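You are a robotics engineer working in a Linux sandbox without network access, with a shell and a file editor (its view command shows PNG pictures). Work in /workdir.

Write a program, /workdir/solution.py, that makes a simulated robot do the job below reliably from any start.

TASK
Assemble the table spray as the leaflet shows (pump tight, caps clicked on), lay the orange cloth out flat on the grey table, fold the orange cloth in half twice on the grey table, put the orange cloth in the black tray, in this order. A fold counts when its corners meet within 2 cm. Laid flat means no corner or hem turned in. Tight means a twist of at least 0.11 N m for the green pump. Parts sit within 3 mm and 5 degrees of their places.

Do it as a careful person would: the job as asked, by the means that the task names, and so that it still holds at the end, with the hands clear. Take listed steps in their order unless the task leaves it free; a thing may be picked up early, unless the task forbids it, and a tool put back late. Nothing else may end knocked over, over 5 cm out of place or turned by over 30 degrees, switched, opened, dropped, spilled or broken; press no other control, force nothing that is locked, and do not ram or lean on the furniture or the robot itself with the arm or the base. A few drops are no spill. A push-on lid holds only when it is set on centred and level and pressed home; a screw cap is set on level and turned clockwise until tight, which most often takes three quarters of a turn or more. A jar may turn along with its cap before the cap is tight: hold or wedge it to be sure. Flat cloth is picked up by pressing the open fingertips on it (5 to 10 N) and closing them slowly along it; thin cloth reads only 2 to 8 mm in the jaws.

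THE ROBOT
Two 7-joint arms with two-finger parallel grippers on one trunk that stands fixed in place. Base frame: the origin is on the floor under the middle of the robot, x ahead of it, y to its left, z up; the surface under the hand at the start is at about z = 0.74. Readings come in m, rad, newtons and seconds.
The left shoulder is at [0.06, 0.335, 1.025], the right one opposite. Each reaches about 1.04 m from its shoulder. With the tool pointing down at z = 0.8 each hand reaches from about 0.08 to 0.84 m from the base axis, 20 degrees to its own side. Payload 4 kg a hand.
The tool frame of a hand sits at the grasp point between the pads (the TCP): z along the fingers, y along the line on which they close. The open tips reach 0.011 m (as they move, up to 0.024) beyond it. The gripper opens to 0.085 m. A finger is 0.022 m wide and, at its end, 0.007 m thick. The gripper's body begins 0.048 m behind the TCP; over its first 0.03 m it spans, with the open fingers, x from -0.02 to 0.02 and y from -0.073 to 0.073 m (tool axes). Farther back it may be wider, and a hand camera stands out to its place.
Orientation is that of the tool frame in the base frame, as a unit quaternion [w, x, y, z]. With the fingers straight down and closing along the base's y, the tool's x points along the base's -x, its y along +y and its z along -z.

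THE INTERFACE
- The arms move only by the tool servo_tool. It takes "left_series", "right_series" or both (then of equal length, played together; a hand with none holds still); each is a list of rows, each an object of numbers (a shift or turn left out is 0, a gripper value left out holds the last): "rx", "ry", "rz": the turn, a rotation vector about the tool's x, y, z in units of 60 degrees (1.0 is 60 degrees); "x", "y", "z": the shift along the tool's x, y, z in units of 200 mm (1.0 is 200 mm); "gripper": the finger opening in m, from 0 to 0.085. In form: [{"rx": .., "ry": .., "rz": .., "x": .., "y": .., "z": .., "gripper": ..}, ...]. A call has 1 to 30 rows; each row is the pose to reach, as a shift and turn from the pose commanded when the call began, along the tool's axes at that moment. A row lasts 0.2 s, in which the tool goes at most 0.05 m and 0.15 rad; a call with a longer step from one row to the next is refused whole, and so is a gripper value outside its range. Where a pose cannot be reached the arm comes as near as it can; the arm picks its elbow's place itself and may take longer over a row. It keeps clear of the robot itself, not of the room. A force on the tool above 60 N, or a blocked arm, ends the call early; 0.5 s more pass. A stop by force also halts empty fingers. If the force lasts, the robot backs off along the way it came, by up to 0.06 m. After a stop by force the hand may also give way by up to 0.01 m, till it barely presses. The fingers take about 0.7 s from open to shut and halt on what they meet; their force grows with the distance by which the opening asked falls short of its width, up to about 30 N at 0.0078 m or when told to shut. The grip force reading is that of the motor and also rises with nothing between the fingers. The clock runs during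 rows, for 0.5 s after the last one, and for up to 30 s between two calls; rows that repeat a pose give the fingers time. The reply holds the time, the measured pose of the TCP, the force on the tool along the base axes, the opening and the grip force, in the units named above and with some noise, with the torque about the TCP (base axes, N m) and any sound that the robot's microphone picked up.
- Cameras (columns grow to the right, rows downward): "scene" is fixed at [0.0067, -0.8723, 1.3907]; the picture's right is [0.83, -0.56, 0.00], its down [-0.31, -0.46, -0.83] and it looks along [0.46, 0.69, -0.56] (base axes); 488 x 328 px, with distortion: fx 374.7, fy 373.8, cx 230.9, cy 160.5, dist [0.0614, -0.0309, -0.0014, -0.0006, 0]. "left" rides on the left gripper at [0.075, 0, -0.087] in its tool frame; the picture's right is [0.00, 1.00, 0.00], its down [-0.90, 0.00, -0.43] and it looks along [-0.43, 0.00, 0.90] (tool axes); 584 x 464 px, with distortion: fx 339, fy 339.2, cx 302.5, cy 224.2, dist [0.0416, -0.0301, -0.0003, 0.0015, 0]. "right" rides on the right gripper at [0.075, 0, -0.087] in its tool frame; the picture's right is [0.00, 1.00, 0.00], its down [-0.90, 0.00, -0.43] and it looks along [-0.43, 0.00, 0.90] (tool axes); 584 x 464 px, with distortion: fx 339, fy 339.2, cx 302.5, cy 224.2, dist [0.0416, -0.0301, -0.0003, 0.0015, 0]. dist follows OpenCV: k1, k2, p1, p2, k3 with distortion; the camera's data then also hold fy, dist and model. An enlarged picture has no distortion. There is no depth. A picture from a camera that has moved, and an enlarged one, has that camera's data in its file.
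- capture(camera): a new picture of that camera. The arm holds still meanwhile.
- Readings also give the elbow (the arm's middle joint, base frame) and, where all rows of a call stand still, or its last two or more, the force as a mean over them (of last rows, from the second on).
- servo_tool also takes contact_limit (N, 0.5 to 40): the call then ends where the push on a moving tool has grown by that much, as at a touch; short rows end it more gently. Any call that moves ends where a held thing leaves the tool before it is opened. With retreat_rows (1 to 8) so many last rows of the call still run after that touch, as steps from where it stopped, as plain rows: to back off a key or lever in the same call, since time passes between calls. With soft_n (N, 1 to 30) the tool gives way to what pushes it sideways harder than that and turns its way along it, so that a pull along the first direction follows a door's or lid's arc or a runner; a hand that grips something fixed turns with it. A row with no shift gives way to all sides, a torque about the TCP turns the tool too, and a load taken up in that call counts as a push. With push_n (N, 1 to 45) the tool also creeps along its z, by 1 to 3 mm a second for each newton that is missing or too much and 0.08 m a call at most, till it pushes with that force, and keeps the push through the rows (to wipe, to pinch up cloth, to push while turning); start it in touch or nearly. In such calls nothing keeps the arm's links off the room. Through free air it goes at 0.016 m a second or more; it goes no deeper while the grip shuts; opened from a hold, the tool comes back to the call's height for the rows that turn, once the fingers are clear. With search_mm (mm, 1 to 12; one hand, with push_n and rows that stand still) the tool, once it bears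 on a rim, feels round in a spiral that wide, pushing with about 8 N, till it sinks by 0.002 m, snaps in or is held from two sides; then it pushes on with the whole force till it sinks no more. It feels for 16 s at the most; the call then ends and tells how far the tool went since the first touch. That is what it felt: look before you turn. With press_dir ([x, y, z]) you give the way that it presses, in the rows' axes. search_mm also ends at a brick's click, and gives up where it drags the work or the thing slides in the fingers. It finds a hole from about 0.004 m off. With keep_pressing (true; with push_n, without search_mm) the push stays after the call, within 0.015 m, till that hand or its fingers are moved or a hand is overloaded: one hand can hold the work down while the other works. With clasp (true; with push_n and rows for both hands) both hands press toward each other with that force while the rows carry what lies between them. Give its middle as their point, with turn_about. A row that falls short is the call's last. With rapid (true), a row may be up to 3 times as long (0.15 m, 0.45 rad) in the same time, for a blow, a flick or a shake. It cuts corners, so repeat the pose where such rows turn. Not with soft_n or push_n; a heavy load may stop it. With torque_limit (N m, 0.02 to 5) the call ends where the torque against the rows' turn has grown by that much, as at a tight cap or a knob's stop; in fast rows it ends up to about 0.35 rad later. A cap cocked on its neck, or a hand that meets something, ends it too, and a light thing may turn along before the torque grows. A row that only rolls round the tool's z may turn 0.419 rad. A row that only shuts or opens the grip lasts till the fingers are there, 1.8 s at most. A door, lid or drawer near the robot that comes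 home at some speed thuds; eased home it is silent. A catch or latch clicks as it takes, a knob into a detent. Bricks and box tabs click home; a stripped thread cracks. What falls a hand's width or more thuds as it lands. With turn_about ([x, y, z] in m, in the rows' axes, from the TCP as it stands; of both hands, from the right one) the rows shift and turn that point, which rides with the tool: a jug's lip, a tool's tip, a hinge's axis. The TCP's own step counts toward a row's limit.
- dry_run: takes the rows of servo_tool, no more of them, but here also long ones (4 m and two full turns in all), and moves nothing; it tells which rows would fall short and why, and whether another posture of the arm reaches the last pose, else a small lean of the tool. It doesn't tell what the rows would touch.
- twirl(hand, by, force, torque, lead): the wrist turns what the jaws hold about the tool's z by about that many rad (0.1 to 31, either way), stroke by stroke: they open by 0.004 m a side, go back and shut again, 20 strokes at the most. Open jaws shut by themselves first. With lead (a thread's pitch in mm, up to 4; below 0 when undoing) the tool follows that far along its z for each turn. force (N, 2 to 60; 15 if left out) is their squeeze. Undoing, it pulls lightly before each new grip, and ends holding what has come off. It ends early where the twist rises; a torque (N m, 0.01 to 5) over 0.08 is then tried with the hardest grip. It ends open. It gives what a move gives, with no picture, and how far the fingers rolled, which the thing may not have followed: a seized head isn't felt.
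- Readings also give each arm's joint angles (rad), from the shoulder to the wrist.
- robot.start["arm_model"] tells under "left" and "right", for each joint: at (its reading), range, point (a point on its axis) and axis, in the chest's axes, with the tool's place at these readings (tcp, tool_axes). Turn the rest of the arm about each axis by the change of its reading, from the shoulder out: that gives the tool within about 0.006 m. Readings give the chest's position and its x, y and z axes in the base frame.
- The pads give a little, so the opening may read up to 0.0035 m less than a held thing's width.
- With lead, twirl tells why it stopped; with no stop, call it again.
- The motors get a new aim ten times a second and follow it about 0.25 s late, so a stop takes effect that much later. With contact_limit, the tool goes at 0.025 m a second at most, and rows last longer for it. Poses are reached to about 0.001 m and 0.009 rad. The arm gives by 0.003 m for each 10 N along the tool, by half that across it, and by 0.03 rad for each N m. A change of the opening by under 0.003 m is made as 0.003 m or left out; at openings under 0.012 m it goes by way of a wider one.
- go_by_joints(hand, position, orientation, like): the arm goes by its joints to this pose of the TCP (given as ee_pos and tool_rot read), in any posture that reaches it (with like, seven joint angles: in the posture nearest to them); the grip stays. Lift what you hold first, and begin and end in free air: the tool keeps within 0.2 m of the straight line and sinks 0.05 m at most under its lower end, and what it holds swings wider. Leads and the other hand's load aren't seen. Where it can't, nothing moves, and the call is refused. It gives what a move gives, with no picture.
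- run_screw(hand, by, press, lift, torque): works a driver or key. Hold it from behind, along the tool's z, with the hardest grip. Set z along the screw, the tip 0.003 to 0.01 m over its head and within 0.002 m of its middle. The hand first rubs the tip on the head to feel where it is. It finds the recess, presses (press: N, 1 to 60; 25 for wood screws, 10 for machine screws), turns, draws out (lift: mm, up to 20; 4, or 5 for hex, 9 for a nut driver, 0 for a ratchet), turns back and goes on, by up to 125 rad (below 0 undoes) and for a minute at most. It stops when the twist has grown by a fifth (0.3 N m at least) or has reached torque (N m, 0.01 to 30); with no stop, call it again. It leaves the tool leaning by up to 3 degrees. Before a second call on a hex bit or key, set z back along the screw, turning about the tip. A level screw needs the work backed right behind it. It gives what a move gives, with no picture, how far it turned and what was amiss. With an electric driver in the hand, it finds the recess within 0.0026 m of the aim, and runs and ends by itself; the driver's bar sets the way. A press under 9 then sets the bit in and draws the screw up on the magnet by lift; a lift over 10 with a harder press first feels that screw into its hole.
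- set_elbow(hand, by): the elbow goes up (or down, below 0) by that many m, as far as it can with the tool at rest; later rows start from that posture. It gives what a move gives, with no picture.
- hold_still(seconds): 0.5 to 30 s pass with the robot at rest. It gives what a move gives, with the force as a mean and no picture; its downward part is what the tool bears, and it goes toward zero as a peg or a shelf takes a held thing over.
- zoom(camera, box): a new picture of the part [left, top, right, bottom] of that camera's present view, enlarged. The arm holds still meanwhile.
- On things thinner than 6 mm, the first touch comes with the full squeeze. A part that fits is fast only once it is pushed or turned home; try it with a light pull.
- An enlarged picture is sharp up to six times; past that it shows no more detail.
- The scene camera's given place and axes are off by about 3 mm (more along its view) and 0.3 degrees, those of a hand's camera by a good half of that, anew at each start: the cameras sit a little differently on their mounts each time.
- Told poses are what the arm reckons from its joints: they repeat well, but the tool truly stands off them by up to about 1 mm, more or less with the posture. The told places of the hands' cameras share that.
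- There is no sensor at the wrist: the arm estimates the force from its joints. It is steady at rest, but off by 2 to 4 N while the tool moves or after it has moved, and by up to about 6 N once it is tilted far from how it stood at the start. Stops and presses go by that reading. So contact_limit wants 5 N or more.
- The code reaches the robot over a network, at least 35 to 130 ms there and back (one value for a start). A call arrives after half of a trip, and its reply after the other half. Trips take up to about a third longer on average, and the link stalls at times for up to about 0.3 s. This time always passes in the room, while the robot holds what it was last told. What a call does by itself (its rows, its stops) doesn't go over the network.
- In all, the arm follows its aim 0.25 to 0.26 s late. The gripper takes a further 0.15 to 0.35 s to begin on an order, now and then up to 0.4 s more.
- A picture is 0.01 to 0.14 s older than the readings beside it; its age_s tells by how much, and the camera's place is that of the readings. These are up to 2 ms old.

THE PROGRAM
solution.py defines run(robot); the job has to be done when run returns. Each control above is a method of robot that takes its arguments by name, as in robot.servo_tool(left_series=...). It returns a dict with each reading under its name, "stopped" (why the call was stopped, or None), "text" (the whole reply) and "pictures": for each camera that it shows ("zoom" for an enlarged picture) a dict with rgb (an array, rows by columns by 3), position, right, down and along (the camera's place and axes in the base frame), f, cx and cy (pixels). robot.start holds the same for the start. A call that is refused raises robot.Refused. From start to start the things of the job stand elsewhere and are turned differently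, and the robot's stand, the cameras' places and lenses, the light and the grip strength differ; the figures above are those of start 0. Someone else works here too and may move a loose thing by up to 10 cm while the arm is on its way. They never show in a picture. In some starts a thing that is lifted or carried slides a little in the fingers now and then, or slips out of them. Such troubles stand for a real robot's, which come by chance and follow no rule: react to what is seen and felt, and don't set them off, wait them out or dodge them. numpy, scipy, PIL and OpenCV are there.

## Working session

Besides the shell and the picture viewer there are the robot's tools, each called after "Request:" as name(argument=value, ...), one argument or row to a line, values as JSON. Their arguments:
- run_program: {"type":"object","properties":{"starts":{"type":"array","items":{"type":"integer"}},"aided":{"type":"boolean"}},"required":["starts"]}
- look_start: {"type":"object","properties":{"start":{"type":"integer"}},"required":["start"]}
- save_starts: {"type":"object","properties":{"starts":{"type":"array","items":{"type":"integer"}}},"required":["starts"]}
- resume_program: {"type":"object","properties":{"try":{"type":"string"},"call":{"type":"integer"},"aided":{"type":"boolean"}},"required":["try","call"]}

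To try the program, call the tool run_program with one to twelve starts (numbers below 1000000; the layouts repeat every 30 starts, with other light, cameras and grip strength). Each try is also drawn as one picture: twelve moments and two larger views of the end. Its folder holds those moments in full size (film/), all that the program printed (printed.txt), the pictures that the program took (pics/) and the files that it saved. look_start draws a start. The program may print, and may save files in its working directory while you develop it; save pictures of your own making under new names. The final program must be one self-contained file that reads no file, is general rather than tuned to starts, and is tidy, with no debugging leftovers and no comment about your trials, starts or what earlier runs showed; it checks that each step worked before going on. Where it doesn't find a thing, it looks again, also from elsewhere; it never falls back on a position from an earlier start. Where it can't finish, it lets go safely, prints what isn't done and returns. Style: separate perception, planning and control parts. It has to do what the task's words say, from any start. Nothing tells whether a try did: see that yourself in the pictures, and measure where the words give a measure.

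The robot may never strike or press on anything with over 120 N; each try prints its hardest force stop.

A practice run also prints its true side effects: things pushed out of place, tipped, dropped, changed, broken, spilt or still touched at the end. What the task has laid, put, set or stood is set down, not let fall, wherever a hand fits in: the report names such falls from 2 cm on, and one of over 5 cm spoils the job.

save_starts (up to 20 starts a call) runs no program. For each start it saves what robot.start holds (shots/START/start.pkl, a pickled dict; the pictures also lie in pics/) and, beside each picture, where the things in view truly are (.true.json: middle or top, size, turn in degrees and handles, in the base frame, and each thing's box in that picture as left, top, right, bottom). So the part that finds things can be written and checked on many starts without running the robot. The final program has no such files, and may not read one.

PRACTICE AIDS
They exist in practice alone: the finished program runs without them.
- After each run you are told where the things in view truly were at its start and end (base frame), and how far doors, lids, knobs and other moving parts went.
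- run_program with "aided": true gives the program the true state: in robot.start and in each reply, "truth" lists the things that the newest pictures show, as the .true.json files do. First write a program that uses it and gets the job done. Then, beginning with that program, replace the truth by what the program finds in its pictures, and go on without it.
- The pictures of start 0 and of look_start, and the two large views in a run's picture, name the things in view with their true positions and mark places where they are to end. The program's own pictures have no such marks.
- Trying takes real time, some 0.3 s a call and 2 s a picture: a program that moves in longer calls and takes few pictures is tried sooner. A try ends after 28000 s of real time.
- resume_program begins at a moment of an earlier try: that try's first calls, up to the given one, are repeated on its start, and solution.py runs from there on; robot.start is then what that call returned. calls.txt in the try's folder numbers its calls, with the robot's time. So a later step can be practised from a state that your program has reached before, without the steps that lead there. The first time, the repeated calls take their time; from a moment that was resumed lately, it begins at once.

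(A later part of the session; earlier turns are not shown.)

```bash
cd /workdir && cat src/12_solids.py src/20_view.py src/22_cloth.py src/24_room.py; awk 'length > 120 {print FILENAME": "FNR": "length}' src/*.py
```

```text
@dataclass(frozen=True)
class Post:
    """An upright cylinder that stands on the table."""
    xy: np.ndarray
    radius: float
    height: float

    def distance(self, points):
        out = np.linalg.norm(points[:, :2] - self.xy, axis=1) - self.radius
        over = points[:, 2] - TABLE_Z - self.height
        return np.where((out > 0) & (over > 0), np.hypot(out, over), np.maximum(out, over))


@dataclass(frozen=True)
class Block:
    """A box that stands on the table; its side toward -angle leans back by slope for each unit of height."""
    xy: np.ndarray
    angle: float
    half: tuple
    height: float
    slope: float = 0.0
    hollow: bool = False

    def distance(self, points):
        along = (points[:, :2] - self.xy) @ heading(self.angle)
        across = (points[:, :2] - self.xy) @ heading(self.angle + 90)
        rise = points[:, 2] - TABLE_Z
        front = (self.slope * rise - along - self.half[0]) / math.hypot(1.0, self.slope)
        gaps = np.array([np.maximum(front, along - self.half[0]), np.abs(across) - self.half[1]])
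        level = np.where((gaps > 0).all(axis=0), np.hypot(*gaps), gaps.max(axis=0))
        return np.maximum(np.maximum(level, -0.003 - level) if self.hollow else level, rise - self.height)


@dataclass(frozen=True)
class Heap:
    """Something low with a convex outline (anticlockwise)."""
    hull: np.ndarray
    height: float

    def distance(self, points):
        outward = np.array([-left_of(unit(edge)) for edge in np.roll(self.hull, -1, axis=0) - self.hull])
        out = ((points[:, None, :2] - self.hull) * outward).sum(axis=2).max(axis=1)
        return np.maximum(out, points[:, 2] - TABLE_Z - self.height)



# ======================================================================================
# Perception: pictures
# ======================================================================================


def colour_cast(picture):
    """How a camera tints grey, from a picture that is mostly table."""
    pixels = cv2.blur(np.asarray(picture["rgb"], np.float32), (5, 5))[:int(picture["cy"])].reshape(-1, 3) + 1
    return np.median(pixels / pixels.mean(axis=1, keepdims=True), axis=0)


class View:
    """One picture with its camera; colours are balanced so that the table is a neutral grey of about 1."""

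    def __init__(self, picture, grey=None, cast=1.0):
        self.origin = np.array(picture["position"], float)
        self.axes = np.array([picture["right"], picture["down"], picture["along"]], float)
        self.matrix = np.array([[picture["f"], 0, picture["cx"]], [0, picture.get("fy", picture["f"]), picture["cy"]],
                                [0, 0, 1.0]])
        self.lens = np.zeros(5) if picture.get("dist") is None else np.array(picture["dist"], float)
        rgb = np.asarray(picture["rgb"], np.float32)
        self.clear = self._beside_fingers(*rgb.shape[:2])
        self.grey = self._table_grey(rgb / cast) * cast if grey is None else grey
        self.rgb = rgb / self.grey

    def _beside_fingers(self, rows, columns):
        """The pixels that open fingers leave free."""
        x = (np.arange(columns) - self.matrix[0, 2]) / self.matrix[0, 0]
        y = (np.arange(rows) - self.matrix[1, 2])[:, None] / self.matrix[1, 1]
        return (y < 0.12) | ((np.abs(x) < 0.31) & (y < 0.6))

    def _table_grey(self, rgb):
        pixels = cv2.blur(rgb, (5, 5))[::4, ::4][self.clear[::4, ::4]]
        pixels = pixels[np.ptp(pixels, axis=1) < 0.2 * pixels.max(axis=1)]
        level = pixels.mean(axis=1)
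        return np.median(pixels[level >= np.median(level)], axis=0).astype(np.float32)

    def project(self, points):
        local = (np.atleast_2d(points) - self.origin) @ self.axes.T
        x, y = (np.clip(local[:, k] / np.maximum(local[:, 2], 1e-3), -1.6, 1.6) for k in (0, 1))
        k1, k2, p1, p2, k3 = self.lens
        square = np.minimum(x * x + y * y, 1.5)
        swell = 1 + square * (k1 + square * (k2 + square * k3))
        bent = np.c_[x * swell + 2 * p1 * x * y + p2 * (square + 2 * x * x),
                     y * swell + p1 * (square + 2 * y * y) + 2 * p2 * x * y]
        return bent * np.diag(self.matrix)[:2] + self.matrix[:2, 2]

    def rays(self, pixels):
        flat = cv2.undistortPoints(np.array(pixels, float).reshape(-1, 1, 2), self.matrix, self.lens).reshape(-1, 2)
        rays = np.c_[flat, np.ones(len(flat))] @ self.axes
        return rays / np.linalg.norm(rays, axis=1, keepdims=True)

    def on_level(self, pixels, height):
        """Where the pixels' rays meet the level so high above the table."""
        rays = self.rays(pixels)
        return self.origin[:2] + rays[:, :2] * (TABLE_Z + height - self.origin[2]) / np.minimum(rays[:, 2:], -1e-3)

    def sample(self, image, points):
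        """The image's values at points (any shape by 3); NaN where they are out of sight."""
        pixels = self.project(points.reshape(-1, 3))[:, ::-1].T
        seen = ndimage.map_coordinates(self.clear.astype(np.uint8), pixels, order=0) > 0
        values = ndimage.map_coordinates(image.astype(np.float32), pixels, order=1, mode="nearest")
        return np.where(seen, values, np.nan).reshape(points.shape[:-1])

    def box_round(self, points, margin=6):
        pixels = self.project(points)
        low, high = pixels.min(axis=0) - margin, pixels.max(axis=0) + margin
        size = np.array(self.rgb.shape[1::-1]) - 1
        return [int(value) for value in (*np.clip(low, 0, size - 20), *np.clip(high, 20, size))]

    def orange(self):
        red, green, blue = np.moveaxis(cv2.GaussianBlur(self.rgb, (0, 0), 1.0), 2, 0) + 0.01
        return (blue < 0.42 * red) & (green < 0.70 * red) & (red > 0.15) & self.clear


def on_table(xy, height=0.0):
    """Points (any shape by 2) lifted to a level."""
    xy = np.asarray(xy, float)
    return np.concatenate([xy, np.full((*xy.shape[:-1], 1), TABLE_Z + height)], axis=-1)

# ======================================================================================
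# Perception: the cloth
# ======================================================================================

CLOTH_SIDE, HEM_WIDTH = 0.295, 0.006
STEP = 0.002                                      # between the points of an outline


@dataclass(frozen=True)
class Cloth:
    """The cloth from above: its outline (anticlockwise), where that is hem, every place that shows hem,
    those of them that lie well inside the outline, and the places where its shade changes steeply."""
    outline: np.ndarray
    hem: np.ndarray
    bands: np.ndarray
    seams: np.ndarray
    ripples: np.ndarray
    whole: bool

    @property
    def area(self):
        return cv2.contourArea(self.outline.astype(np.float32))

    @property
    def centre(self):
        return (self.outline.min(axis=0) + self.outline.max(axis=0)) / 2

    @property
    def centroid(self):
        moments = cv2.moments((self.outline - self.centre).astype(np.float32))
        return self.centre + np.array([moments["m10"], moments["m01"]]) / moments["m00"]

    def as_heap(self):
        hull = cv2.approxPolyDP(cv2.convexHull(self.outline.astype(np.float32)), 0.004, True)
        return Heap(hull[:, 0].astype(float), 0.05)

    def point(self, index):
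        return self.outline[index % len(self.outline)]

    def stretch(self, index, start, end):
        """Indices of the outline from start to end (m) onward from index."""
        return (index + np.arange(round(start / STEP), round(end / STEP) + 1)) % len(self.outline)

    def depth(self, xy):
        """How far a point lies inside the outline."""
        return cv2.pointPolygonTest(self.outline.astype(np.float32), (float(xy[0]), float(xy[1])), True)

    def bends(self, span=0.02):
        """The outline's turn at each point, in degrees; convex is positive."""
        shift = round(span / STEP)
        before, after = self.outline - np.roll(self.outline, shift, 0), np.roll(self.outline, -shift, 0) - self.outline
        return np.degrees(np.arctan2(before[:, 0] * after[:, 1] - before[:, 1] * after[:, 0], (before * after).sum(1)))

    def true_corners(self):
        """Indices of the roughly square tips that have a hem on both sides."""
        bends = self.bends()
        tips = np.flatnonzero((bends == ndimage.maximum_filter1d(bends, 21, mode="wrap")) & (bends > 50) & (bends < 128))
        return [int(tip) for tip in tips if self.hem[self.stretch(tip, -0.022, 0.022)].mean() > 0.62]

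    def quadrangle(self):
        """The four corners where the sides' lines meet, and how far the outline stays short of each."""
        box = cv2.boxPoints(cv2.minAreaRect(self.outline.astype(np.float32) * 1000)) / 1000
        tips = sorted(int(np.argmin(np.linalg.norm(self.outline - corner, axis=1))) for corner in box)
        corners = []
        for tip in tips:
            (p, a), (q, b) = (line_through(self.outline[self.stretch(tip, *part)])
                              for part in ((-0.07, -0.02), (0.02, 0.07)))
            across = a @ left_of(b)
            corners.append(p + a * ((q - p) @ left_of(b)) / across if abs(across) > 0.3 else self.point(tip))
        return np.array(corners), np.array([max(0.0, -self.depth(corner)) for corner in corners])


def lies_flat(cloth):
    corners, gaps = cloth.quadrangle()
    sides = side_lengths(corners)
    return bool(cloth.whole and sides.min() > 0.285 and sides.max() < 0.307 and gaps.max() < 0.0065
                and cloth.area > 0.082 and cloth.hem.mean() > 0.94)


def lies_halved(cloth):
    """Whether it is a strip as long as the cloth and half as wide, with the hems of both layers together on the near
    side. A lower hem that is turned under shows as a ripple in the top layer."""
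    corners = cloth.quadrangle()[0]
    sides, (edge, outward, _) = np.sort(side_lengths(corners)), side_toward(corners, -AHEAD)
    return bool(cloth.whole and 0.135 < sides[0] and sides[1] < 0.154 and 0.283 < sides[2] and sides[3] < 0.309
                and len(cloth.seams) < 150 and np.count_nonzero((edge - cloth.ripples) @ outward < 0.055) < 250)


@dataclass(frozen=True)
class Stack:
    """The twice folded cloth: the corner of its outline where the layers end, the two sides that start there (first
    the one that leads to the spine), how far along each of them the top layer begins, the same for the covered layers
    as far as it is known, and whether the middle is free of hems that are turned back."""
    corner: np.ndarray
    sides: np.ndarray
    short: np.ndarray
    covered: np.ndarray
    smooth: bool

    @property
    def ways(self):
        return self.sides / np.linalg.norm(self.sides, axis=1, keepdims=True)

    @property
    def top_corner(self):
        return self.corner + self.short @ self.ways

    @property
    def hidden(self):
        """How far short a covered layer may end: that also leaves the stack longer than half the cloth."""
        return np.maximum(self.covered, 2 * np.linalg.norm(self.sides, axis=1) - 0.298)

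    @property
    def spread(self):
        """About how far apart the corners lie."""
        return norm(np.maximum(self.short, self.hidden))

    @property
    def slip(self):
        """The shift that would bring the top corner amid the others."""
        return (np.clip(self.hidden / 2, 0.002, 0.008) - self.short) @ self.ways


def top_inset(cloth, corner, ways):
    """How far along two ways from a corner of the outline the top layer begins: it is what the innermost hem encloses."""
    offsets = grid((0.0, 0.0), (0.075, 0.075), 0.001)
    patches = ndimage.label(KDTree((cloth.bands - corner) @ np.linalg.inv(ways)).query(offsets)[0] > HEM_WIDTH)[0]
    if not patches[-1, -1]:
        return offsets[-1, -1]
    top = offsets[patches == patches[-1, -1]]
    return top[top.sum(axis=1) < top.sum(axis=1).min() + 0.004].min(axis=0) - 2 * HEM_WIDTH


def as_stack(cloth, spine_way, covered):
    """None if the cloth does not lie twice folded."""
    corners, gaps = cloth.quadrangle()
    lengths = side_lengths(corners)
    if not (cloth.whole and 0.25 < cloth.hem.mean() < 0.8 and 0.13 < lengths.min() and lengths.max() < 0.17):
        return None
    free = int(np.argmax(np.linalg.norm(corners - cloth.outline[~cloth.hem].mean(axis=0), axis=1)))
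    if gaps[free] > 0.015:
        return None
    sides = np.array(sorted(corners[[free - 1, free - 3]] - corners[free], key=lambda side: -side @ spine_way))
    ways = np.array([unit(side) for side in sides])
    amid = np.count_nonzero(((cloth.seams - corners[free]) @ ways.T).min(axis=1) > 0.05)
    return Stack(corners[free], sides, top_inset(cloth, corners[free], ways), covered, amid < 15)


def covered_ends(strip, stack):
    """How far short of the stack's corner its covered layers end, going by the strip that it was folded from."""
    corners, (along, across) = strip.quadrangle()[0], stack.ways
    stayed, turned = (corners[np.argmin(np.linalg.norm(corners - stack.corner - along * reach, axis=1))]
                      for reach in (0.0, CLOTH_SIDE))
    lower = stack.ways @ (stayed - stack.corner) + np.maximum(top_inset(strip, stayed, stack.ways), 0.0)
    return np.maximum(lower, (0.0, top_inset(strip, turned, np.array([-along, across]))[1]))


def lies_in(cloth, tray):
    return bool(cloth.whole and tray.distance(on_table(cloth.outline, -0.02)).max() < -0.004)


def side_toward(corners, way):
    """The middle of the quadrangle's side that faces that way, its outward normal, and the depth behind it."""
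    ends = np.roll(corners, -1, axis=0)
    normals = np.array([-left_of(unit(edge)) for edge in ends - corners])
    side = int(np.argmax(normals @ way))
    middles = (corners + ends) / 2
    return middles[side], normals[side], float((middles[side] - middles[side - 2]) @ normals[side])


def line_through(points):
    middle = points.mean(axis=0)
    return middle, np.linalg.svd(points - middle, full_matrices=False)[2][0]


def side_lengths(corners):
    return np.linalg.norm(corners - np.roll(corners, -1, axis=0), axis=1)


def resampled(loop):
    """A closed line as points STEP apart, anticlockwise."""
    if cv2.contourArea(loop.astype(np.float32), oriented=True) < 0:
        loop = loop[::-1]
    loop = ndimage.gaussian_filter1d(np.asarray(loop, float), 1.2, axis=0, mode="wrap")
    loop = np.vstack([loop, loop[:1]])
    run = np.r_[0, np.cumsum(np.linalg.norm(np.diff(loop, axis=0), axis=1))]
    marks = np.arange(0, run[-1] - STEP / 2, STEP)
    return np.c_[np.interp(marks, run, loop[:, 0]), np.interp(marks, run, loop[:, 1])]


def find_squint(sightings):
    """How far off its told axis a camera looks, from (view, cloth) pairs taken in one place half a turn apart:
    the error turns with the camera. Zero if they do not show the same."""
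    seen = np.array([cloth.centroid for _, cloth in sightings])
    if len(seen) < 2 or norm(seen[0] - seen[1]) > 0.014 or norm(sightings[0][0].origin - sightings[1][0].origin) > 0.01:
        return np.zeros(2)
    return np.mean([(view.project(on_table(xy)) - view.project(on_table(seen.mean(axis=0))))[0] / view.matrix[0, 0]
                    for (view, _), xy in zip(sightings, seen)], axis=0)


def find_cloth(view, height=0.004):
    """The largest orange patch, or None. The hem is yellower than the rest."""
    patches, _ = cv2.findContours(view.orange().astype(np.uint8), cv2.RETR_EXTERNAL, cv2.CHAIN_APPROX_NONE)
    if not patches:
        return None
    patch = max(patches, key=cv2.contourArea)
    outline = view.on_level(patch[:, 0], height)
    if len(patch) < 40 or not 0.003 < cv2.contourArea(outline.astype(np.float32)) < 0.3:
        return None
    outline = resampled(outline)
    inside = cv2.drawContours(np.zeros(view.clear.shape, np.uint8), [patch], -1, 1, -1)
    hidden = cv2.dilate(np.pad(~view.clear, 1, constant_values=True).astype(np.uint8), np.ones((5, 5)))[1:-1, 1:-1]

    pixel = (view.origin[2] - TABLE_Z) / view.matrix[0, 0]
    smooth = cv2.GaussianBlur(view.rgb, (0, 0), 0.0008 / pixel)
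    tint = smooth[..., 1] / np.maximum(smooth[..., 0], 0.02)
    tint /= np.median(tint[inside > 0])
    along = np.roll(outline, -3, 0) - np.roll(outline, 3, 0)
    inward = np.c_[-along[:, 1], along[:, 0]] / np.maximum(np.linalg.norm(along, axis=1, keepdims=True), 1e-9)
    band = np.mean([view.sample(tint, on_table(outline + inward * depth, height)) for depth in (0.003, 0.0045)], axis=0)
    hem = ndimage.uniform_filter1d(np.nan_to_num(band), 3, mode="wrap") > 1.11
    depth = cv2.distanceTransform(inside, cv2.DIST_L2, 3) * pixel

    light = np.log(cv2.GaussianBlur(view.rgb[..., 0], (0, 0), 0.002 / pixel) + 0.01)
    off_hem = cv2.distanceTransform((tint <= 1.14).astype(np.uint8), cv2.DIST_L2, 3) * pixel
    steep = (np.hypot(*np.gradient(light)) / pixel > 9.0) & (off_hem > 0.006)

    def places_of(mask, least_depth):
        rows, columns = np.nonzero(mask & (depth > least_depth))
        places = view.on_level(np.c_[columns, rows], height) if len(rows) else np.zeros((0, 2))
        return np.unique(np.round(places / STEP), axis=0) * STEP

    return Cloth(outline, hem, places_of(tint > 1.14, 0.002), places_of(tint > 1.14, 0.013), places_of(steep, 0.013),
                 not (hidden & inside).any())

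# ======================================================================================
# Perception: the table's edge, the tray and the leaflet
# ======================================================================================

TRAY_HALF, TRAY_HEIGHT, TRAY_FLOOR = 0.11, 0.03, 0.004
LEAFLET_HALF, LEAFLET_HEIGHT = (0.0965, 0.21), 0.265
CLEAR_TRAY = 0.5                                  # the least score that shows the tray


def grid(low, high, step):
    return np.stack(np.meshgrid(*(np.arange(a, b, step) for a, b in zip(low, high)), indexing="ij"), axis=-1)


def mean_seen(values, axis=0):
    """The mean of what is not NaN; zero where all is."""
    return np.nansum(values, axis=axis) / np.maximum(np.isfinite(values).sum(axis=axis), 1)


def find_edge(views, inward, start, end):
    """Where the table begins on the way from start to end along inward: the last long step from dark up to grey."""
    runs = grid((start, -0.75), (end, 0.75), 0.002)[:, ::3]
    places, steps = on_table(runs[..., :1] * inward + runs[..., 1:] * left_of(inward)), []
    for view in views:
        light = view.sample(view.rgb.max(axis=2), places)
        steps.append(np.clip(np.log((light[4:] + 0.03) / (light[:-4] + 0.03)), -0.3, 0.3) * (light[4:] > 0.45))
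    steps = np.concatenate(steps, axis=1)
    strength = mean_seen(steps, axis=1) * (np.isfinite(steps).sum(axis=1) > 50)
    return float(runs[np.flatnonzero(strength > 0.7 * strength.max())[-1], 0, 0]) if strength.max() > 0.12 else None


def tray_contrast(view, shade, places, angle):
    """How much darker than just outside it is just inside the rim of a tray at each of the places."""
    along = np.linspace(-0.09, 0.09, 13)[:, None]
    sides = [[heading(angle + turn) * (TRAY_HALF + out) + heading(angle + turn + 90) * along
              for turn in (0, 90, 180, 270)] for out in (0.005, -0.005)]
    outer, inner = view.sample(shade, on_table(np.array(sides)[..., None, :] + places, TRAY_HEIGHT))
    return np.sqrt(np.clip(np.nan_to_num(outer - inner, nan=0.1).mean(axis=1), 0.0, 0.8)).mean(axis=0)


def find_tray(view):
    """(how clearly it shows, the tray): a square with a dark rim."""
    shade = np.log(view.rgb.max(axis=2) + 0.05)
    pixel = (view.origin[2] - TABLE_Z) / view.matrix[0, 0]
    middle, angle = view.origin[:2], 45.0
    for reach, step, swing, turn in ((0.3, 0.012, 45, 7.5), (0.016, 0.003, 8, 2), (0.003, 0.0007, 2, 0.5)):
        smooth = cv2.GaussianBlur(shade, (0, 0), max(0.6 * step, 0.002) / pixel)
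        places = grid(middle - reach, middle + reach, step).reshape(-1, 2)
        angles = angle + np.arange(-swing, swing, turn)
        scores = np.array([tray_contrast(view, smooth, places, angle) for angle in angles])
        row, column = np.unravel_index(np.argmax(scores), scores.shape)
        middle, angle = places[column], float(angles[row])
    return float(scores.max()), Block(middle, angle, (TRAY_HALF, TRAY_HALF), TRAY_HEIGHT)


def stereo_points(first, second):
    """The places in space of the details that both views show."""
    sift, details = cv2.SIFT_create(contrastThreshold=0.015), []
    for view in (first, second):
        image = cv2.resize(np.clip(view.rgb.mean(axis=2) * 170, 0, 255).astype(np.uint8), None, fx=2, fy=2)
        keys, marks = sift.detectAndCompute(image, cv2.resize(view.clear.astype(np.uint8), None, fx=2, fy=2))
        if len(keys) < 2:
            return np.zeros((0, 3))
        details.append((view.rays([np.array(key.pt) / 2 - 0.25 for key in keys]), marks))
    pairs = [(a.queryIdx, a.trainIdx) for a, b in cv2.BFMatcher().knnMatch(details[0][1], details[1][1], k=2)
             if a.distance < 0.8 * b.distance]
    a, b = (rays[[pair[k] for pair in pairs]] for k, (rays, _) in enumerate(details))
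    base, normal = second.origin - first.origin, np.cross(a, b)
    square = np.maximum((normal ** 2).sum(axis=1), 1e-9)
    points = first.origin + a * ((np.cross(base, b) * normal).sum(axis=1) / square)[:, None]
    return points[np.abs(normal @ base) / np.sqrt(square) < 0.002]


def find_leaflet(points):
    """The leaflet, from the details that lie in one steep plane above the table; None if there is no such plane."""
    points = points[(points[:, 2] > TABLE_Z + 0.015) & (points[:, 2] < TABLE_Z + 0.3)
                    & (points[:, 0] > 0.4) & (points[:, 0] < 1.1)]
    if len(points) < 25:
        return None
    terms = np.c_[np.ones(len(points)), points[:, 1], points[:, 2] - TABLE_Z]
    trios = np.random.default_rng(0).integers(len(points), size=(400, 3))
    planes = np.einsum("nij,nj->ni", np.linalg.pinv(terms[trios]), points[trios, 0])
    fits = (np.abs(planes @ terms.T - points[:, 0]) < 0.005) & (np.abs(planes[:, 1:]) < 1.0).all(axis=1, keepdims=True)
    face = fits[np.argmax(fits.sum(axis=1))]
    if face.sum() < 25:
        return None
    foot, skew, slope = np.linalg.lstsq(terms[face], points[face, 0], rcond=None)[0]
    back = unit([1.0, -skew])
    across = np.sort(points[face, :2] @ left_of(back))
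    middle = (across[1] + across[-2]) / 2
    unsure = max(0.0, LEAFLET_HALF[1] - (across[-2] - middle) - 0.01)
    return Block(back * (foot * back[0] + LEAFLET_HALF[0]) + left_of(back) * middle, bearing(back),
                 (LEAFLET_HALF[0], LEAFLET_HALF[1] + unsure), LEAFLET_HEIGHT, slope * back[0])

src/22_cloth.py: 58: 121
src/22_cloth.py: 126: 122
src/26_parts.py: 27: 121
src/30_planning.py: 45: 124
src/30_planning.py: 121: 124
src/32_plan_cloth.py: 126: 122
src/32_plan_cloth.py: 165: 122
src/32_plan_cloth.py: 230: 123
src/32_plan_cloth.py: 314: 125
src/32_plan_cloth.py: 318: 125
src/32_plan_cloth.py: 323: 123
src/34_plan_spray.py: 47: 125
src/34_plan_spray.py: 90: 127
src/34_plan_spray.py: 100: 130
src/40_control.py: 192: 130
src/42_cloth_work.py: 81: 122
src/42_cloth_work.py: 102: 126
src/42_cloth_work.py: 175: 123
src/42_cloth_work.py: 221: 125
src/42_cloth_work.py: 248: 124
src/43_assembly.py: 33: 124
src/43_assembly.py: 45: 122
src/43_assembly.py: 164: 126
src/43_assembly.py: 305: 126
```

```bash
cd /workdir && cat src/26_parts.py src/28_survey.py src/30_planning.py src/34_plan_spray.py
```

```text
# ======================================================================================
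# Perception: the parts of the spray
# ======================================================================================


@dataclass(frozen=True)
class Part:
    """A round part. From above it shows a disc, its mark; the other heights are counted from its own underside."""
    name: str
    colour: str
    radius: float
    height: float
    mark_radius: float
    mark_height: float
    grip: float                                   # of the TCP that takes it
    seat: float = 0.0                             # its underside over the table, once it is fitted
    stands: float = 0.0                           # and before that
    rim: float = 0.0                              # where its coloured side begins


BOTTLE = Part("bottle", "hole", 0.021, 0.127, 0.008, 0.127, grip=0.1)
RING = Part("yellow ring", "yellow", 0.016, 0.009, 0.016, 0.009, grip=0.0255, seat=0.103)
PUMP = Part("green pump", "green", 0.0145, 0.118, 0.0145, 0.098, grip=0.1085, seat=0.03, stands=0.01, rim=0.082)
BUTTON = Part("spray button", "white", 0.008, 0.017, 0.008, 0.017, grip=0.029, seat=0.141)
COVER = Part("blue cover", "blue", 0.0145, 0.033, 0.0145, 0.033, grip=0.033, seat=0.132)
PARTS = (BOTTLE, RING, PUMP, BUTTON, COVER)
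CLEAR_MARK, FAINT_MARK = 0.13, 0.08               # the least scores that show a part: anywhere, and where it is expected


def likeness(view, colour, most=0.5):
    """An image that is high where the picture has that colour."""
    red, green, blue = np.moveaxis(cv2.GaussianBlur(view.rgb, (0, 0), 0.7), 2, 0) + 0.06
    if colour == "white":
        return np.log(np.minimum(np.minimum(red, green), blue))
    if colour == "hole":
        return -np.log(np.minimum(red, green))
    lead = {"yellow": np.minimum(np.log(green / blue), 2 * np.log(1.45 * green / red)),
            "green": np.log(green / np.maximum(red, blue)) * 1.5,
            "blue": np.log(blue / np.maximum(red, green)) * 1.5}[colour]
    return np.clip(lead, 0.0, most)


def hidden_by(solid, view, places, height):
    """Whether the solid stands between the camera and the places at that height."""
    points = on_table(places.reshape(-1, 2), height)
    shares = (np.linspace(height, max(solid.height, height), 7) - height) / (view.origin[2] - TABLE_Z - height)
    gaps = [solid.distance(points + (view.origin - points) * share) for share in shares]
    return (np.min(gaps, axis=0) < 0.004).reshape(places.shape[:-1])


def mark_scores(view, part, places, step, height):
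    """For each place of a grid: how far the part's mark there would stand out on its three weakest sides."""
    image = view.sample(likeness(view, part.colour), on_table(places, height))
    unseen, image = np.isnan(image), np.nan_to_num(image)
    size = round(0.026 / step)
    x, y = np.mgrid[-size:size + 1, -size:size + 1] * step
    out, octant = np.hypot(x, y) - part.mark_radius, (np.degrees(np.arctan2(y, x)) + 22.5) % 360 // 45

    def mean_over(cells):
        return cv2.filter2D(image, -1, cells / cells.sum())

    body = (out < -0.0007) & (out > (-0.0045 if part is RING else -0.008))
    around = (out > 0.0012) & (out < (0.009 if part is BOTTLE else 0.006))
    inside = mean_over(body)
    sides = np.sort([inside - mean_over(around & (octant == k)) for k in range(8)], axis=0)
    scores = np.minimum(sides[2:5].mean(axis=0), 0.6)
    if part is BOTTLE:
        scores = np.minimum(scores, 0.35 - mean_over(around))
    if part is BUTTON:
        scores = np.minimum(scores, inside + 0.25)
    return np.where(ndimage.maximum_filter(unseen, round(2 * part.mark_radius / step) + 3), np.nan, scores)


def find_part(views, part, low, high, solids=(), height=None, step=0.0015):
    """(how clearly it shows, its place): the best place within a box, as all the views that see it judge it."""
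    height = part.stands + part.mark_height if height is None else height
    places, scores = grid(np.array(low) - 0.03, np.array(high) + 0.03, step), []
    for view in views:
        score = ndimage.maximum_filter(np.nan_to_num(mark_scores(view, part, places, step, height), nan=-9.0), 3)
        for solid in solids:
            coarse = hidden_by(solid, view, places[::4, ::4], height)
            score[np.kron(coarse, np.ones((4, 4), bool))[:score.shape[0], :score.shape[1]]] = -9.0
        scores.append(np.where(score > -9.0, score, np.nan))
    total = np.nansum(scores, axis=0) / (np.isfinite(scores).sum(axis=0) + 0.7)
    for solid in solids:
        total[solid.distance(on_table(places.reshape(-1, 2), -0.02)).reshape(total.shape) < 0.0] = 0.0
    within = ((places >= low) & (places <= high)).all(axis=2)
    index = np.unravel_index(np.argmax(np.where(within, ndimage.gaussian_filter(total, 0.8), -9.0)), total.shape)
    return float(total[index]), places[index]


def centre_mark(view, part, xy, height):
    """The middle of the part's mark near xy, from a circle of its size fitted to its edge; None if there is none."""
    pixel = (view.origin[2] - TABLE_Z - height) / view.matrix[0, 0]
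    image = likeness(view, part.colour, most=1.0)
    image = cv2.GaussianBlur(-np.exp(-image) if part is BOTTLE else image, (0, 0), 0.0003 / pixel)
    spokes = np.array([heading(angle) for angle in range(0, 360, 5)])
    for span in (0.003, 0.0015, 0.0012):
        radii = part.mark_radius + np.arange(-span, span, 0.0001)
        values = view.sample(image, on_table(xy + spokes[:, None] * radii[:, None], height))
        falls = np.nan_to_num(values[:, :-4] - values[:, 4:])
        edge = xy + spokes * radii[np.argmax(falls, axis=1) + 2, None]
        clear = falls.max(axis=1) > max(0.015, 0.2 * np.percentile(falls.max(axis=1), 75))
        if clear.mean() < 0.6:
            return None
        fit = least_squares(lambda circle: np.linalg.norm(edge[clear] - circle[:2], axis=1) - circle[2],
                            [*xy, part.mark_radius], loss="cauchy", f_scale=0.0002, x_scale=0.001)
        xy = fit.x[:2]
    round_share = np.count_nonzero(np.abs(fit.fun) < 0.0004) / len(spokes)
    return xy if round_share > 0.78 and abs(fit.x[2] - part.mark_radius) < 0.0009 else None


def gap_below(view, part, xy):
    """How far the part stands above its seat on the bottle at xy, seen from the side; None if it is not there."""
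    gaps = np.arange(-0.008, 0.03, 0.0002)
    front = [xy + heading(bearing(view.origin[:2] - xy) + angle) * part.radius for angle in range(-30, 31, 10)]
    points = on_table(front, part.seat + part.rim)[:, None] + gaps[:, None] * UP
    coloured = mean_seen(view.sample(likeness(view, part.colour), points)) > 0.2
    band = np.flatnonzero(ndimage.binary_opening(coloured, np.ones(8)))
    return float(gaps[band[0]]) if len(band) else None

@dataclass(frozen=True)
class Mat:
    """The free patch of table where the cloth is worked; a stroke that lays it out ends at x = end."""
    end: float
    y: float

    @property
    def centre(self):
        return np.array([self.end + 0.037 - CLOTH_SIDE / 2, self.y])


@dataclass
class Room:
    """Where things were last seen."""
    edge: float                                   # x of the table's near edge
    left_end: float                               # y up to which the table is seen to go
    leaflet: Block
    tray: Block = None
    cloth: Cloth = None
    stand: np.ndarray = None
    mat: Mat = None
    places: dict = field(default_factory=dict)    # of the bottle and of the parts that are still loose
    bottle_height: float = BOTTLE.height

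    def fixtures(self):
        return [self.leaflet, self.tray, Post(self.stand, 0.041, 0.092)]

    def solids(self, without=()):
        """What the hands have to keep off."""
        heights = {part: part.stands + part.height for part in PARTS} | {BOTTLE: self.bottle_height}
        posts = [Post(xy, part.radius, heights[part]) for part, xy in self.places.items() if part not in without]
        return self.fixtures()[:2 if PUMP in without else 3] + posts

    def obstacles(self, without=()):
        return self.solids(without) + [self.cloth.as_heap()]

    def loose(self):
        return [xy for part, xy in self.places.items() if part is not BOTTLE]

    def note(self, part, xy):
        self.places[part] = xy
        if part is PUMP and norm(xy - (xy if self.stand is None else self.stand)) < 0.12:
            self.stand = xy


# ======================================================================================
# Planning: reach and clearance
# ======================================================================================

UPPER_ARM, FOREARM = 0.4208, 0.3143
TRAVEL_Z = 1.02
AMPLE = 0.03                                      # more clearance than this is worth no more

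HAND_BALLS = np.array([
    [0, 0, -0.07, 0.024], [0, 0.022, -0.08, 0.022], [0, -0.022, -0.08, 0.022],
    [0, 0.055, -0.072, 0.018], [0, -0.055, -0.072, 0.018],
    [0, 0, -0.125, 0.041], [0, 0, -0.165, 0.041], [0, 0, -0.21, 0.043], [0, 0, -0.26, 0.05], [0, 0, -0.31, 0.065],
    [0.08, 0, -0.098, 0.021], [0.052, 0, -0.115, 0.012], [0.056, 0.022, -0.152, 0.024], [0.056, -0.022, -0.152, 0.024],
    [-0.039, 0, -0.095, 0.024], [-0.039, 0, -0.108, 0.022]])


def finger_balls(opening):
    """Spheres (x, y, z, radius) in the tool frame round both fingers."""
    tip, half = tip_reach(opening), opening / 2
    one = [[x, half + 0.004, tip - back, 0.0065] for x in (-0.006, 0.006) for back in (0.006, 0.018, 0.03)]
    one += [[0, half + 0.016, tip - 0.052, 0.017], [0, half / 2 + 0.037, tip - 0.07, 0.017]]
    return np.array(one + [[x, -y, z, radius] for x, y, z, radius in one])


def hand_balls(pose, opening):
    balls = np.vstack([HAND_BALLS, finger_balls(opening)])
    return pose.p + balls[:, :3] @ pose.axes.T, balls[:, 3]


def elbow_place(side, pose):
    """About where the arm puts its elbow: up, and a little to the outside."""
    line = pose.wrist - SHOULDER[side]
    length = min(max(norm(line), 0.2), UPPER_ARM + FOREARM)
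    along = (UPPER_ARM ** 2 - FOREARM ** 2 + length ** 2) / (2 * length)
    way, outward = unit(line), np.array([-0.2, math.copysign(0.25, SHOULDER[side][1]), 1.0])
    return SHOULDER[side] + way * along + unit(outward - way * (outward @ way)) * math.sqrt(
        max(UPPER_ARM ** 2 - along ** 2, 0.0))


def reach_margin(side, pose):
    """How far (m; angles scaled to suit) the pose lies inside what the arm can do."""
    line = pose.wrist - SHOULDER[side]
    bend = math.degrees(math.acos(np.clip(unit(pose.wrist - elbow_place(side, pose)) @ pose.axes[:, 2], -1, 1)))
    centres, radii = hand_balls(pose, 0.04)
    columns = min(float((Post(shoulder[:2], 0.07, 0.36).distance(centres) - radii).min()) for shoulder in SHOULDER.values())
    return min(0.725 - norm(line), norm(line) - 0.255, norm(line[:2]) - 0.12, (113 - bend) * 0.003,
               (162 - abs(wrist_roll(side, pose))) * 0.002, columns - 0.01)


def clearance(pose, opening, solids):
    centres, radii = hand_balls(pose, opening)
    body = len(HAND_BALLS)
    gaps = [(centres[:body, 2] - radii[:body]).min() - TABLE_Z]
    return float(min(gaps + [(solid.distance(centres) - radii).min() for solid in solids]))


def arm_balls(side, pose, opening):
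    centres, radii = hand_balls(pose, opening)
    links = np.vstack([np.linspace(pose.wrist, elbow_place(side, pose), 7),
                       np.linspace(elbow_place(side, pose), SHOULDER[side], 8)])
    return np.vstack([centres, links]), np.r_[radii, np.full(len(links), 0.06)]


def arm_gap(poses, opening):
    """The least distance between the two arms."""
    (a, ra), (b, rb) = (arm_balls(side, poses[side], opening) for side in SIDES)
    return float((np.linalg.norm(a[:, None] - b[None], axis=2) - ra[:, None] - rb[None]).min())


def fitness(side, poses, opening, solids):
    """The tightest margin of one hand over the poses; below zero they will not do."""
    return min([AMPLE] + [min(reach_margin(side, pose), clearance(pose, opening, solids) - 0.005) for pose in poses])


def pair_gap(routes, opening):
    """The margin between the arms on their routes, and above where these begin."""
    left, right = ([overhead(side, routes[side][0]), *routes[side]] for side in SIDES)
    return min([AMPLE] + [arm_gap(dict(zip(SIDES, poses)), opening) - 0.02 for poses in zip(left, right)])


def best(options):
    """Of (score, plan) pairs, the one with the highest score."""
    return max(options, key=lambda option: option[0], default=(-math.inf, None))


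def overhead(side, pose, share=1.0):
    """The pose on the way up to the height for travel, where the hand is not too near level; drawn in as far as the
    arm's length demands."""
    top = replace(pose.at_z(max(pose.p[2], TRAVEL_Z)), lean=pose.lean * 45.0 / max(norm(pose.lean), 45.0))
    pose = pose.toward(top, share)
    line = pose.wrist - SHOULDER[side]
    beyond = norm(line[:2]) - math.sqrt(max(0.72 ** 2 - line[2] ** 2, 0.0))
    return pose.shifted(-unit(line * [1, 1, 0]) * max(beyond, 0.0))


def parked(side):
    """Where an idle hand waits, out of the other's way and out of its pictures."""
    return Pose(np.array([0.41, math.copysign(0.54, SHOULDER[side][1]), 1.04]), 180.0)


def view_pose(xy, height, back, yaw):
    """The hand's pose whose camera looks down on xy from that height, and from so far back."""
    lean = -heading(yaw) * 15 + AHEAD * math.degrees(back / height)
    return Pose(np.zeros(3), yaw, lean).placing(CAMERA_AT, at(xy - AHEAD * back, height))


def plan_view(xy, height, solids, sides=SIDES):
    """A hand and a pose whose camera looks straight down on xy, from as near that height as it can."""
    def rate(side, lower, back, yaw):
        pose = view_pose(xy, height - lower, back, yaw)
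        margin = min(fitness(side, [pose], 0.085, solids), 0.01)
        nearer = -abs(xy[1] - SHOULDER[side][1])
        return 30 * margin - lower - 1.5 * back - 2e-4 * abs(yaw - 180) + 0.01 * nearer, (side, pose)

    return best(rate(side, lower, back, yaw) for side in sides for lower in (0.0, 0.03, 0.06, 0.1)
                for back in (0.0, 0.04, 0.09) for yaw in (180.0, 90.0, 270.0))[1]


def plan_twin_views(side, xy, solids):
    """Two poses, half a turn apart, that hold the hand's camera in the same place over xy; none if it cannot."""
    for back, height, yaw in itertools.product((0.0, 0.05, 0.1, 0.15), (0.46, 0.43, 0.4), (90.0, 70.0, 110.0, 50.0, 130.0)):
        poses = [view_pose(xy, height, back, yaw + turn) for turn in (0.0, 180.0)]
        if fitness(side, poses, 0.085, solids) > 0.005:
            return poses
    return []


# ======================================================================================
# Planning: the spray. The right hand holds the bottle from the side, the left one brings the parts.
# ======================================================================================

SIGHT_RANGE = 0.25                                # from the camera down to a mark that is measured
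HOLD_HEIGHT, HOLD_BEYOND = 0.056, 0.012           # the holding hand's TCP over the table; the bottle's axis ahead of it
YAWS = np.arange(0.0, 360.0, 15.0)


def sight_pose(xy, height, yaw):
    return Pose(np.zeros(3), yaw).placing(CAMERA_AT, at(xy, height + SIGHT_RANGE))


def grip_pose(part, xy, underside, yaw, tilt=0.0):
    """The left hand's pose with the upright part in it; a tilt turns the hand about the line on which it closes."""
    pads = at(xy, underside + part.grip - 0.02 + 0.011 * abs(math.sin(math.radians(tilt))))
    return Pose(np.zeros(3), yaw, heading(yaw) * tilt).placing([0, 0, 0.02], pads)


def open_for(part):
    return 2 * part.radius + 0.02


def beside(other, poses, opening):
    """The left hand's margin to the right one, which stands still at other."""
    if other is None:
        return AMPLE
    return min([AMPLE] + [arm_gap({"left": pose, "right": other}, opening) for pose in poses])


def plan_attitude(route, opening, solids, other=None, tilts=(0.0,)):
    """(margin, yaw, tilt) for the left hand, where route gives its poses for a yaw and a tilt."""
    def rate(yaw, tilt):
        poses = route(yaw, tilt)
        margin = min(fitness("left", poses, opening, solids), beside(other, poses, opening))
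        worth = min(margin, 0.02) - 2e-5 * abs(wrist_roll("left", poses[0])) - 0.0012 * abs(tilt)
        return worth, (margin, float(yaw), tilt)

    return best(rate(yaw, tilt) for tilt in tilts for yaw in YAWS)[1]


def plan_pick(part, room, other):
    """(margin, yaw, tilt) for measuring a part, taking it and carrying it to the bottle."""
    xy = room.places[part]
    margin, yaw, tilt = plan_attitude(
        lambda yaw, tilt: [grip_pose(part, xy, part.stands, yaw, tilt), sight_pose(xy, part.stands + part.mark_height, yaw)],
        open_for(part), room.solids([part]), other, (0.0,) if part is PUMP else (0.0, 12.0, -12.0))
    carried = [overhead("left", Pose(at(place, 0.1), yaw)).raised(0.025 - part.grip)
               for place in np.linspace(xy, room.places[BOTTLE], 5)[:-1]]
    return min(margin, beside(other, carried, 2 * part.radius)), yaw, tilt


def plan_fitting(part, room, other, tilt):
    """The yaw for measuring the bottle with the part in hand, and for setting the part on it."""
    def route(yaw, tilt):
        sight = sight_pose(room.places[BOTTLE], BOTTLE.height, yaw)
        return [grip_pose(part, room.places[BOTTLE], part.seat, yaw, tilt), sight, sight.raised(0.025 - part.grip)]

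    return plan_attitude(route, 2 * part.radius + 0.012, room.solids([BOTTLE]), other, (tilt,))[1]


def plan_hold(xy, room, failed=()):
    """(margin, pose) for the right hand on a bottle at xy, its camera up and its arm far from the loose parts.
    Holds like those that have failed are spurned."""
    def rate(azimuth, dip):
        way = heading(azimuth)
        pose = Pose(at(xy - way * HOLD_BEYOND, HOLD_HEIGHT), azimuth + 180.0, way * (90.0 - dip))
        askew = abs(azimuth - bearing(pose.wrist - SHOULDER["right"]) - 8.0)
        margin = min(fitness("right", [pose.raised(rise) for rise in (0.0, 0.06, 0.19)], 0.085, solids),
                     0.3 * (pose.wrist[0] - 0.1),  # nearer to the trunk, the wrist is in the other arm's way
                     (askew - 30.0) * 0.001)      # a level hand in line with its arm winds the wrist to its stops
        if margin > 0:
            margin = min(margin, max(beside(pose, [grip_pose(RING, xy, RING.seat, azimuth + turn)], 0.04)
                                     for turn in (90.0, 180.0, 270.0)))
        arm = np.linspace(pose.p, pose.wrist, 8)[2:, :2]
        apart = min([0.14] + [np.linalg.norm(arm - place, axis=1).min() for place in room.loose()])
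        spurned = sum(norm(pose.wrist - other.wrist) < 0.1 for other in failed)
        return min(margin, 0.008) + 0.04 * apart - 1e-4 * dip + 2e-5 * askew - 0.009 * spurned, (margin, pose)

    solids = room.obstacles([BOTTLE])
    return best(rate(azimuth, dip) for azimuth in np.arange(0.0, 161.0, 8.0) for dip in (10.0, 16.0))[1]


def ways_across(room, solids, step=0.0125):
    """For each roomy spot that the bottle can reach over free table, the points on the way there."""
    start = room.places[BOTTLE]
    first = tuple(np.maximum((start - (room.edge + 0.06, -0.1)) // step, 0).astype(int))
    spots = grid(start - np.array(first) * step, np.maximum(start + step, (0.76, room.left_end - 0.06)), step)
    gaps = np.min([solid.distance(on_table(spots.reshape(-1, 2), 0.005)) for solid in solids], axis=0).reshape(spots.shape[:2])
    free = set(zip(*np.nonzero(gaps >= min(BOTTLE.radius + 0.008, gaps[first]))))
    ways, queue = {}, [(0.0, first, ())]
    while queue:
        length, cell, way = heapq.heappop(queue)
        if cell in free and cell not in ways:
            ways[cell] = (*way, cell)
            for dx, dy in itertools.product((-1, 0, 1), repeat=2):
                effort = math.hypot(dx, dy) * (1.0 if gaps[cell] > 0.04 else 2.0)
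                heapq.heappush(queue, (length + effort, (cell[0] + dx, cell[1] + dy), ways[cell]))
    return [np.array([spots[cell] for cell in way]) for (x, y), way in ways.items() if gaps[x, y] > 0.055 and x % 2 == y % 2 == 0]


def plan_shift(room, worth, count=12):
    """(way, yaw) for carrying the bottle just above the table, to the spots of most worth first."""
    solids, underside = room.obstacles([BOTTLE]), room.bottle_height - BOTTLE.height
    for way in sorted(ways_across(room, solids), key=lambda way: 0.001 * len(way) - worth(way[-1]))[:count]:
        margin, yaw, _ = plan_attitude(
            lambda yaw, _: [grip_pose(BOTTLE, xy, underside, yaw) for xy in (*way[::6], way[-1])], 0.06, solids)
        if margin > 0.003:
            yield way, yaw


def plan_station(room, failed):
    """The way for the bottle to take so that the hands have room round it; None if they have that where it stands."""
    def roomy(xy):
        return min([0.1] + [norm(xy - place) for place in room.loose()])

    def worth(xy):
        return roomy(xy) - sum(0.02 for pose in failed if norm(pose.p[:2] - xy) < 0.08)

    start = room.places[BOTTLE]
    if plan_hold(start, room)[0] > 0.006 and worth(start) > 0.061:
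        return None
    return next(((way, yaw) for way, yaw in plan_shift(room, worth, 80) if plan_hold(way[-1], room)[0] > 0.008), None)
```

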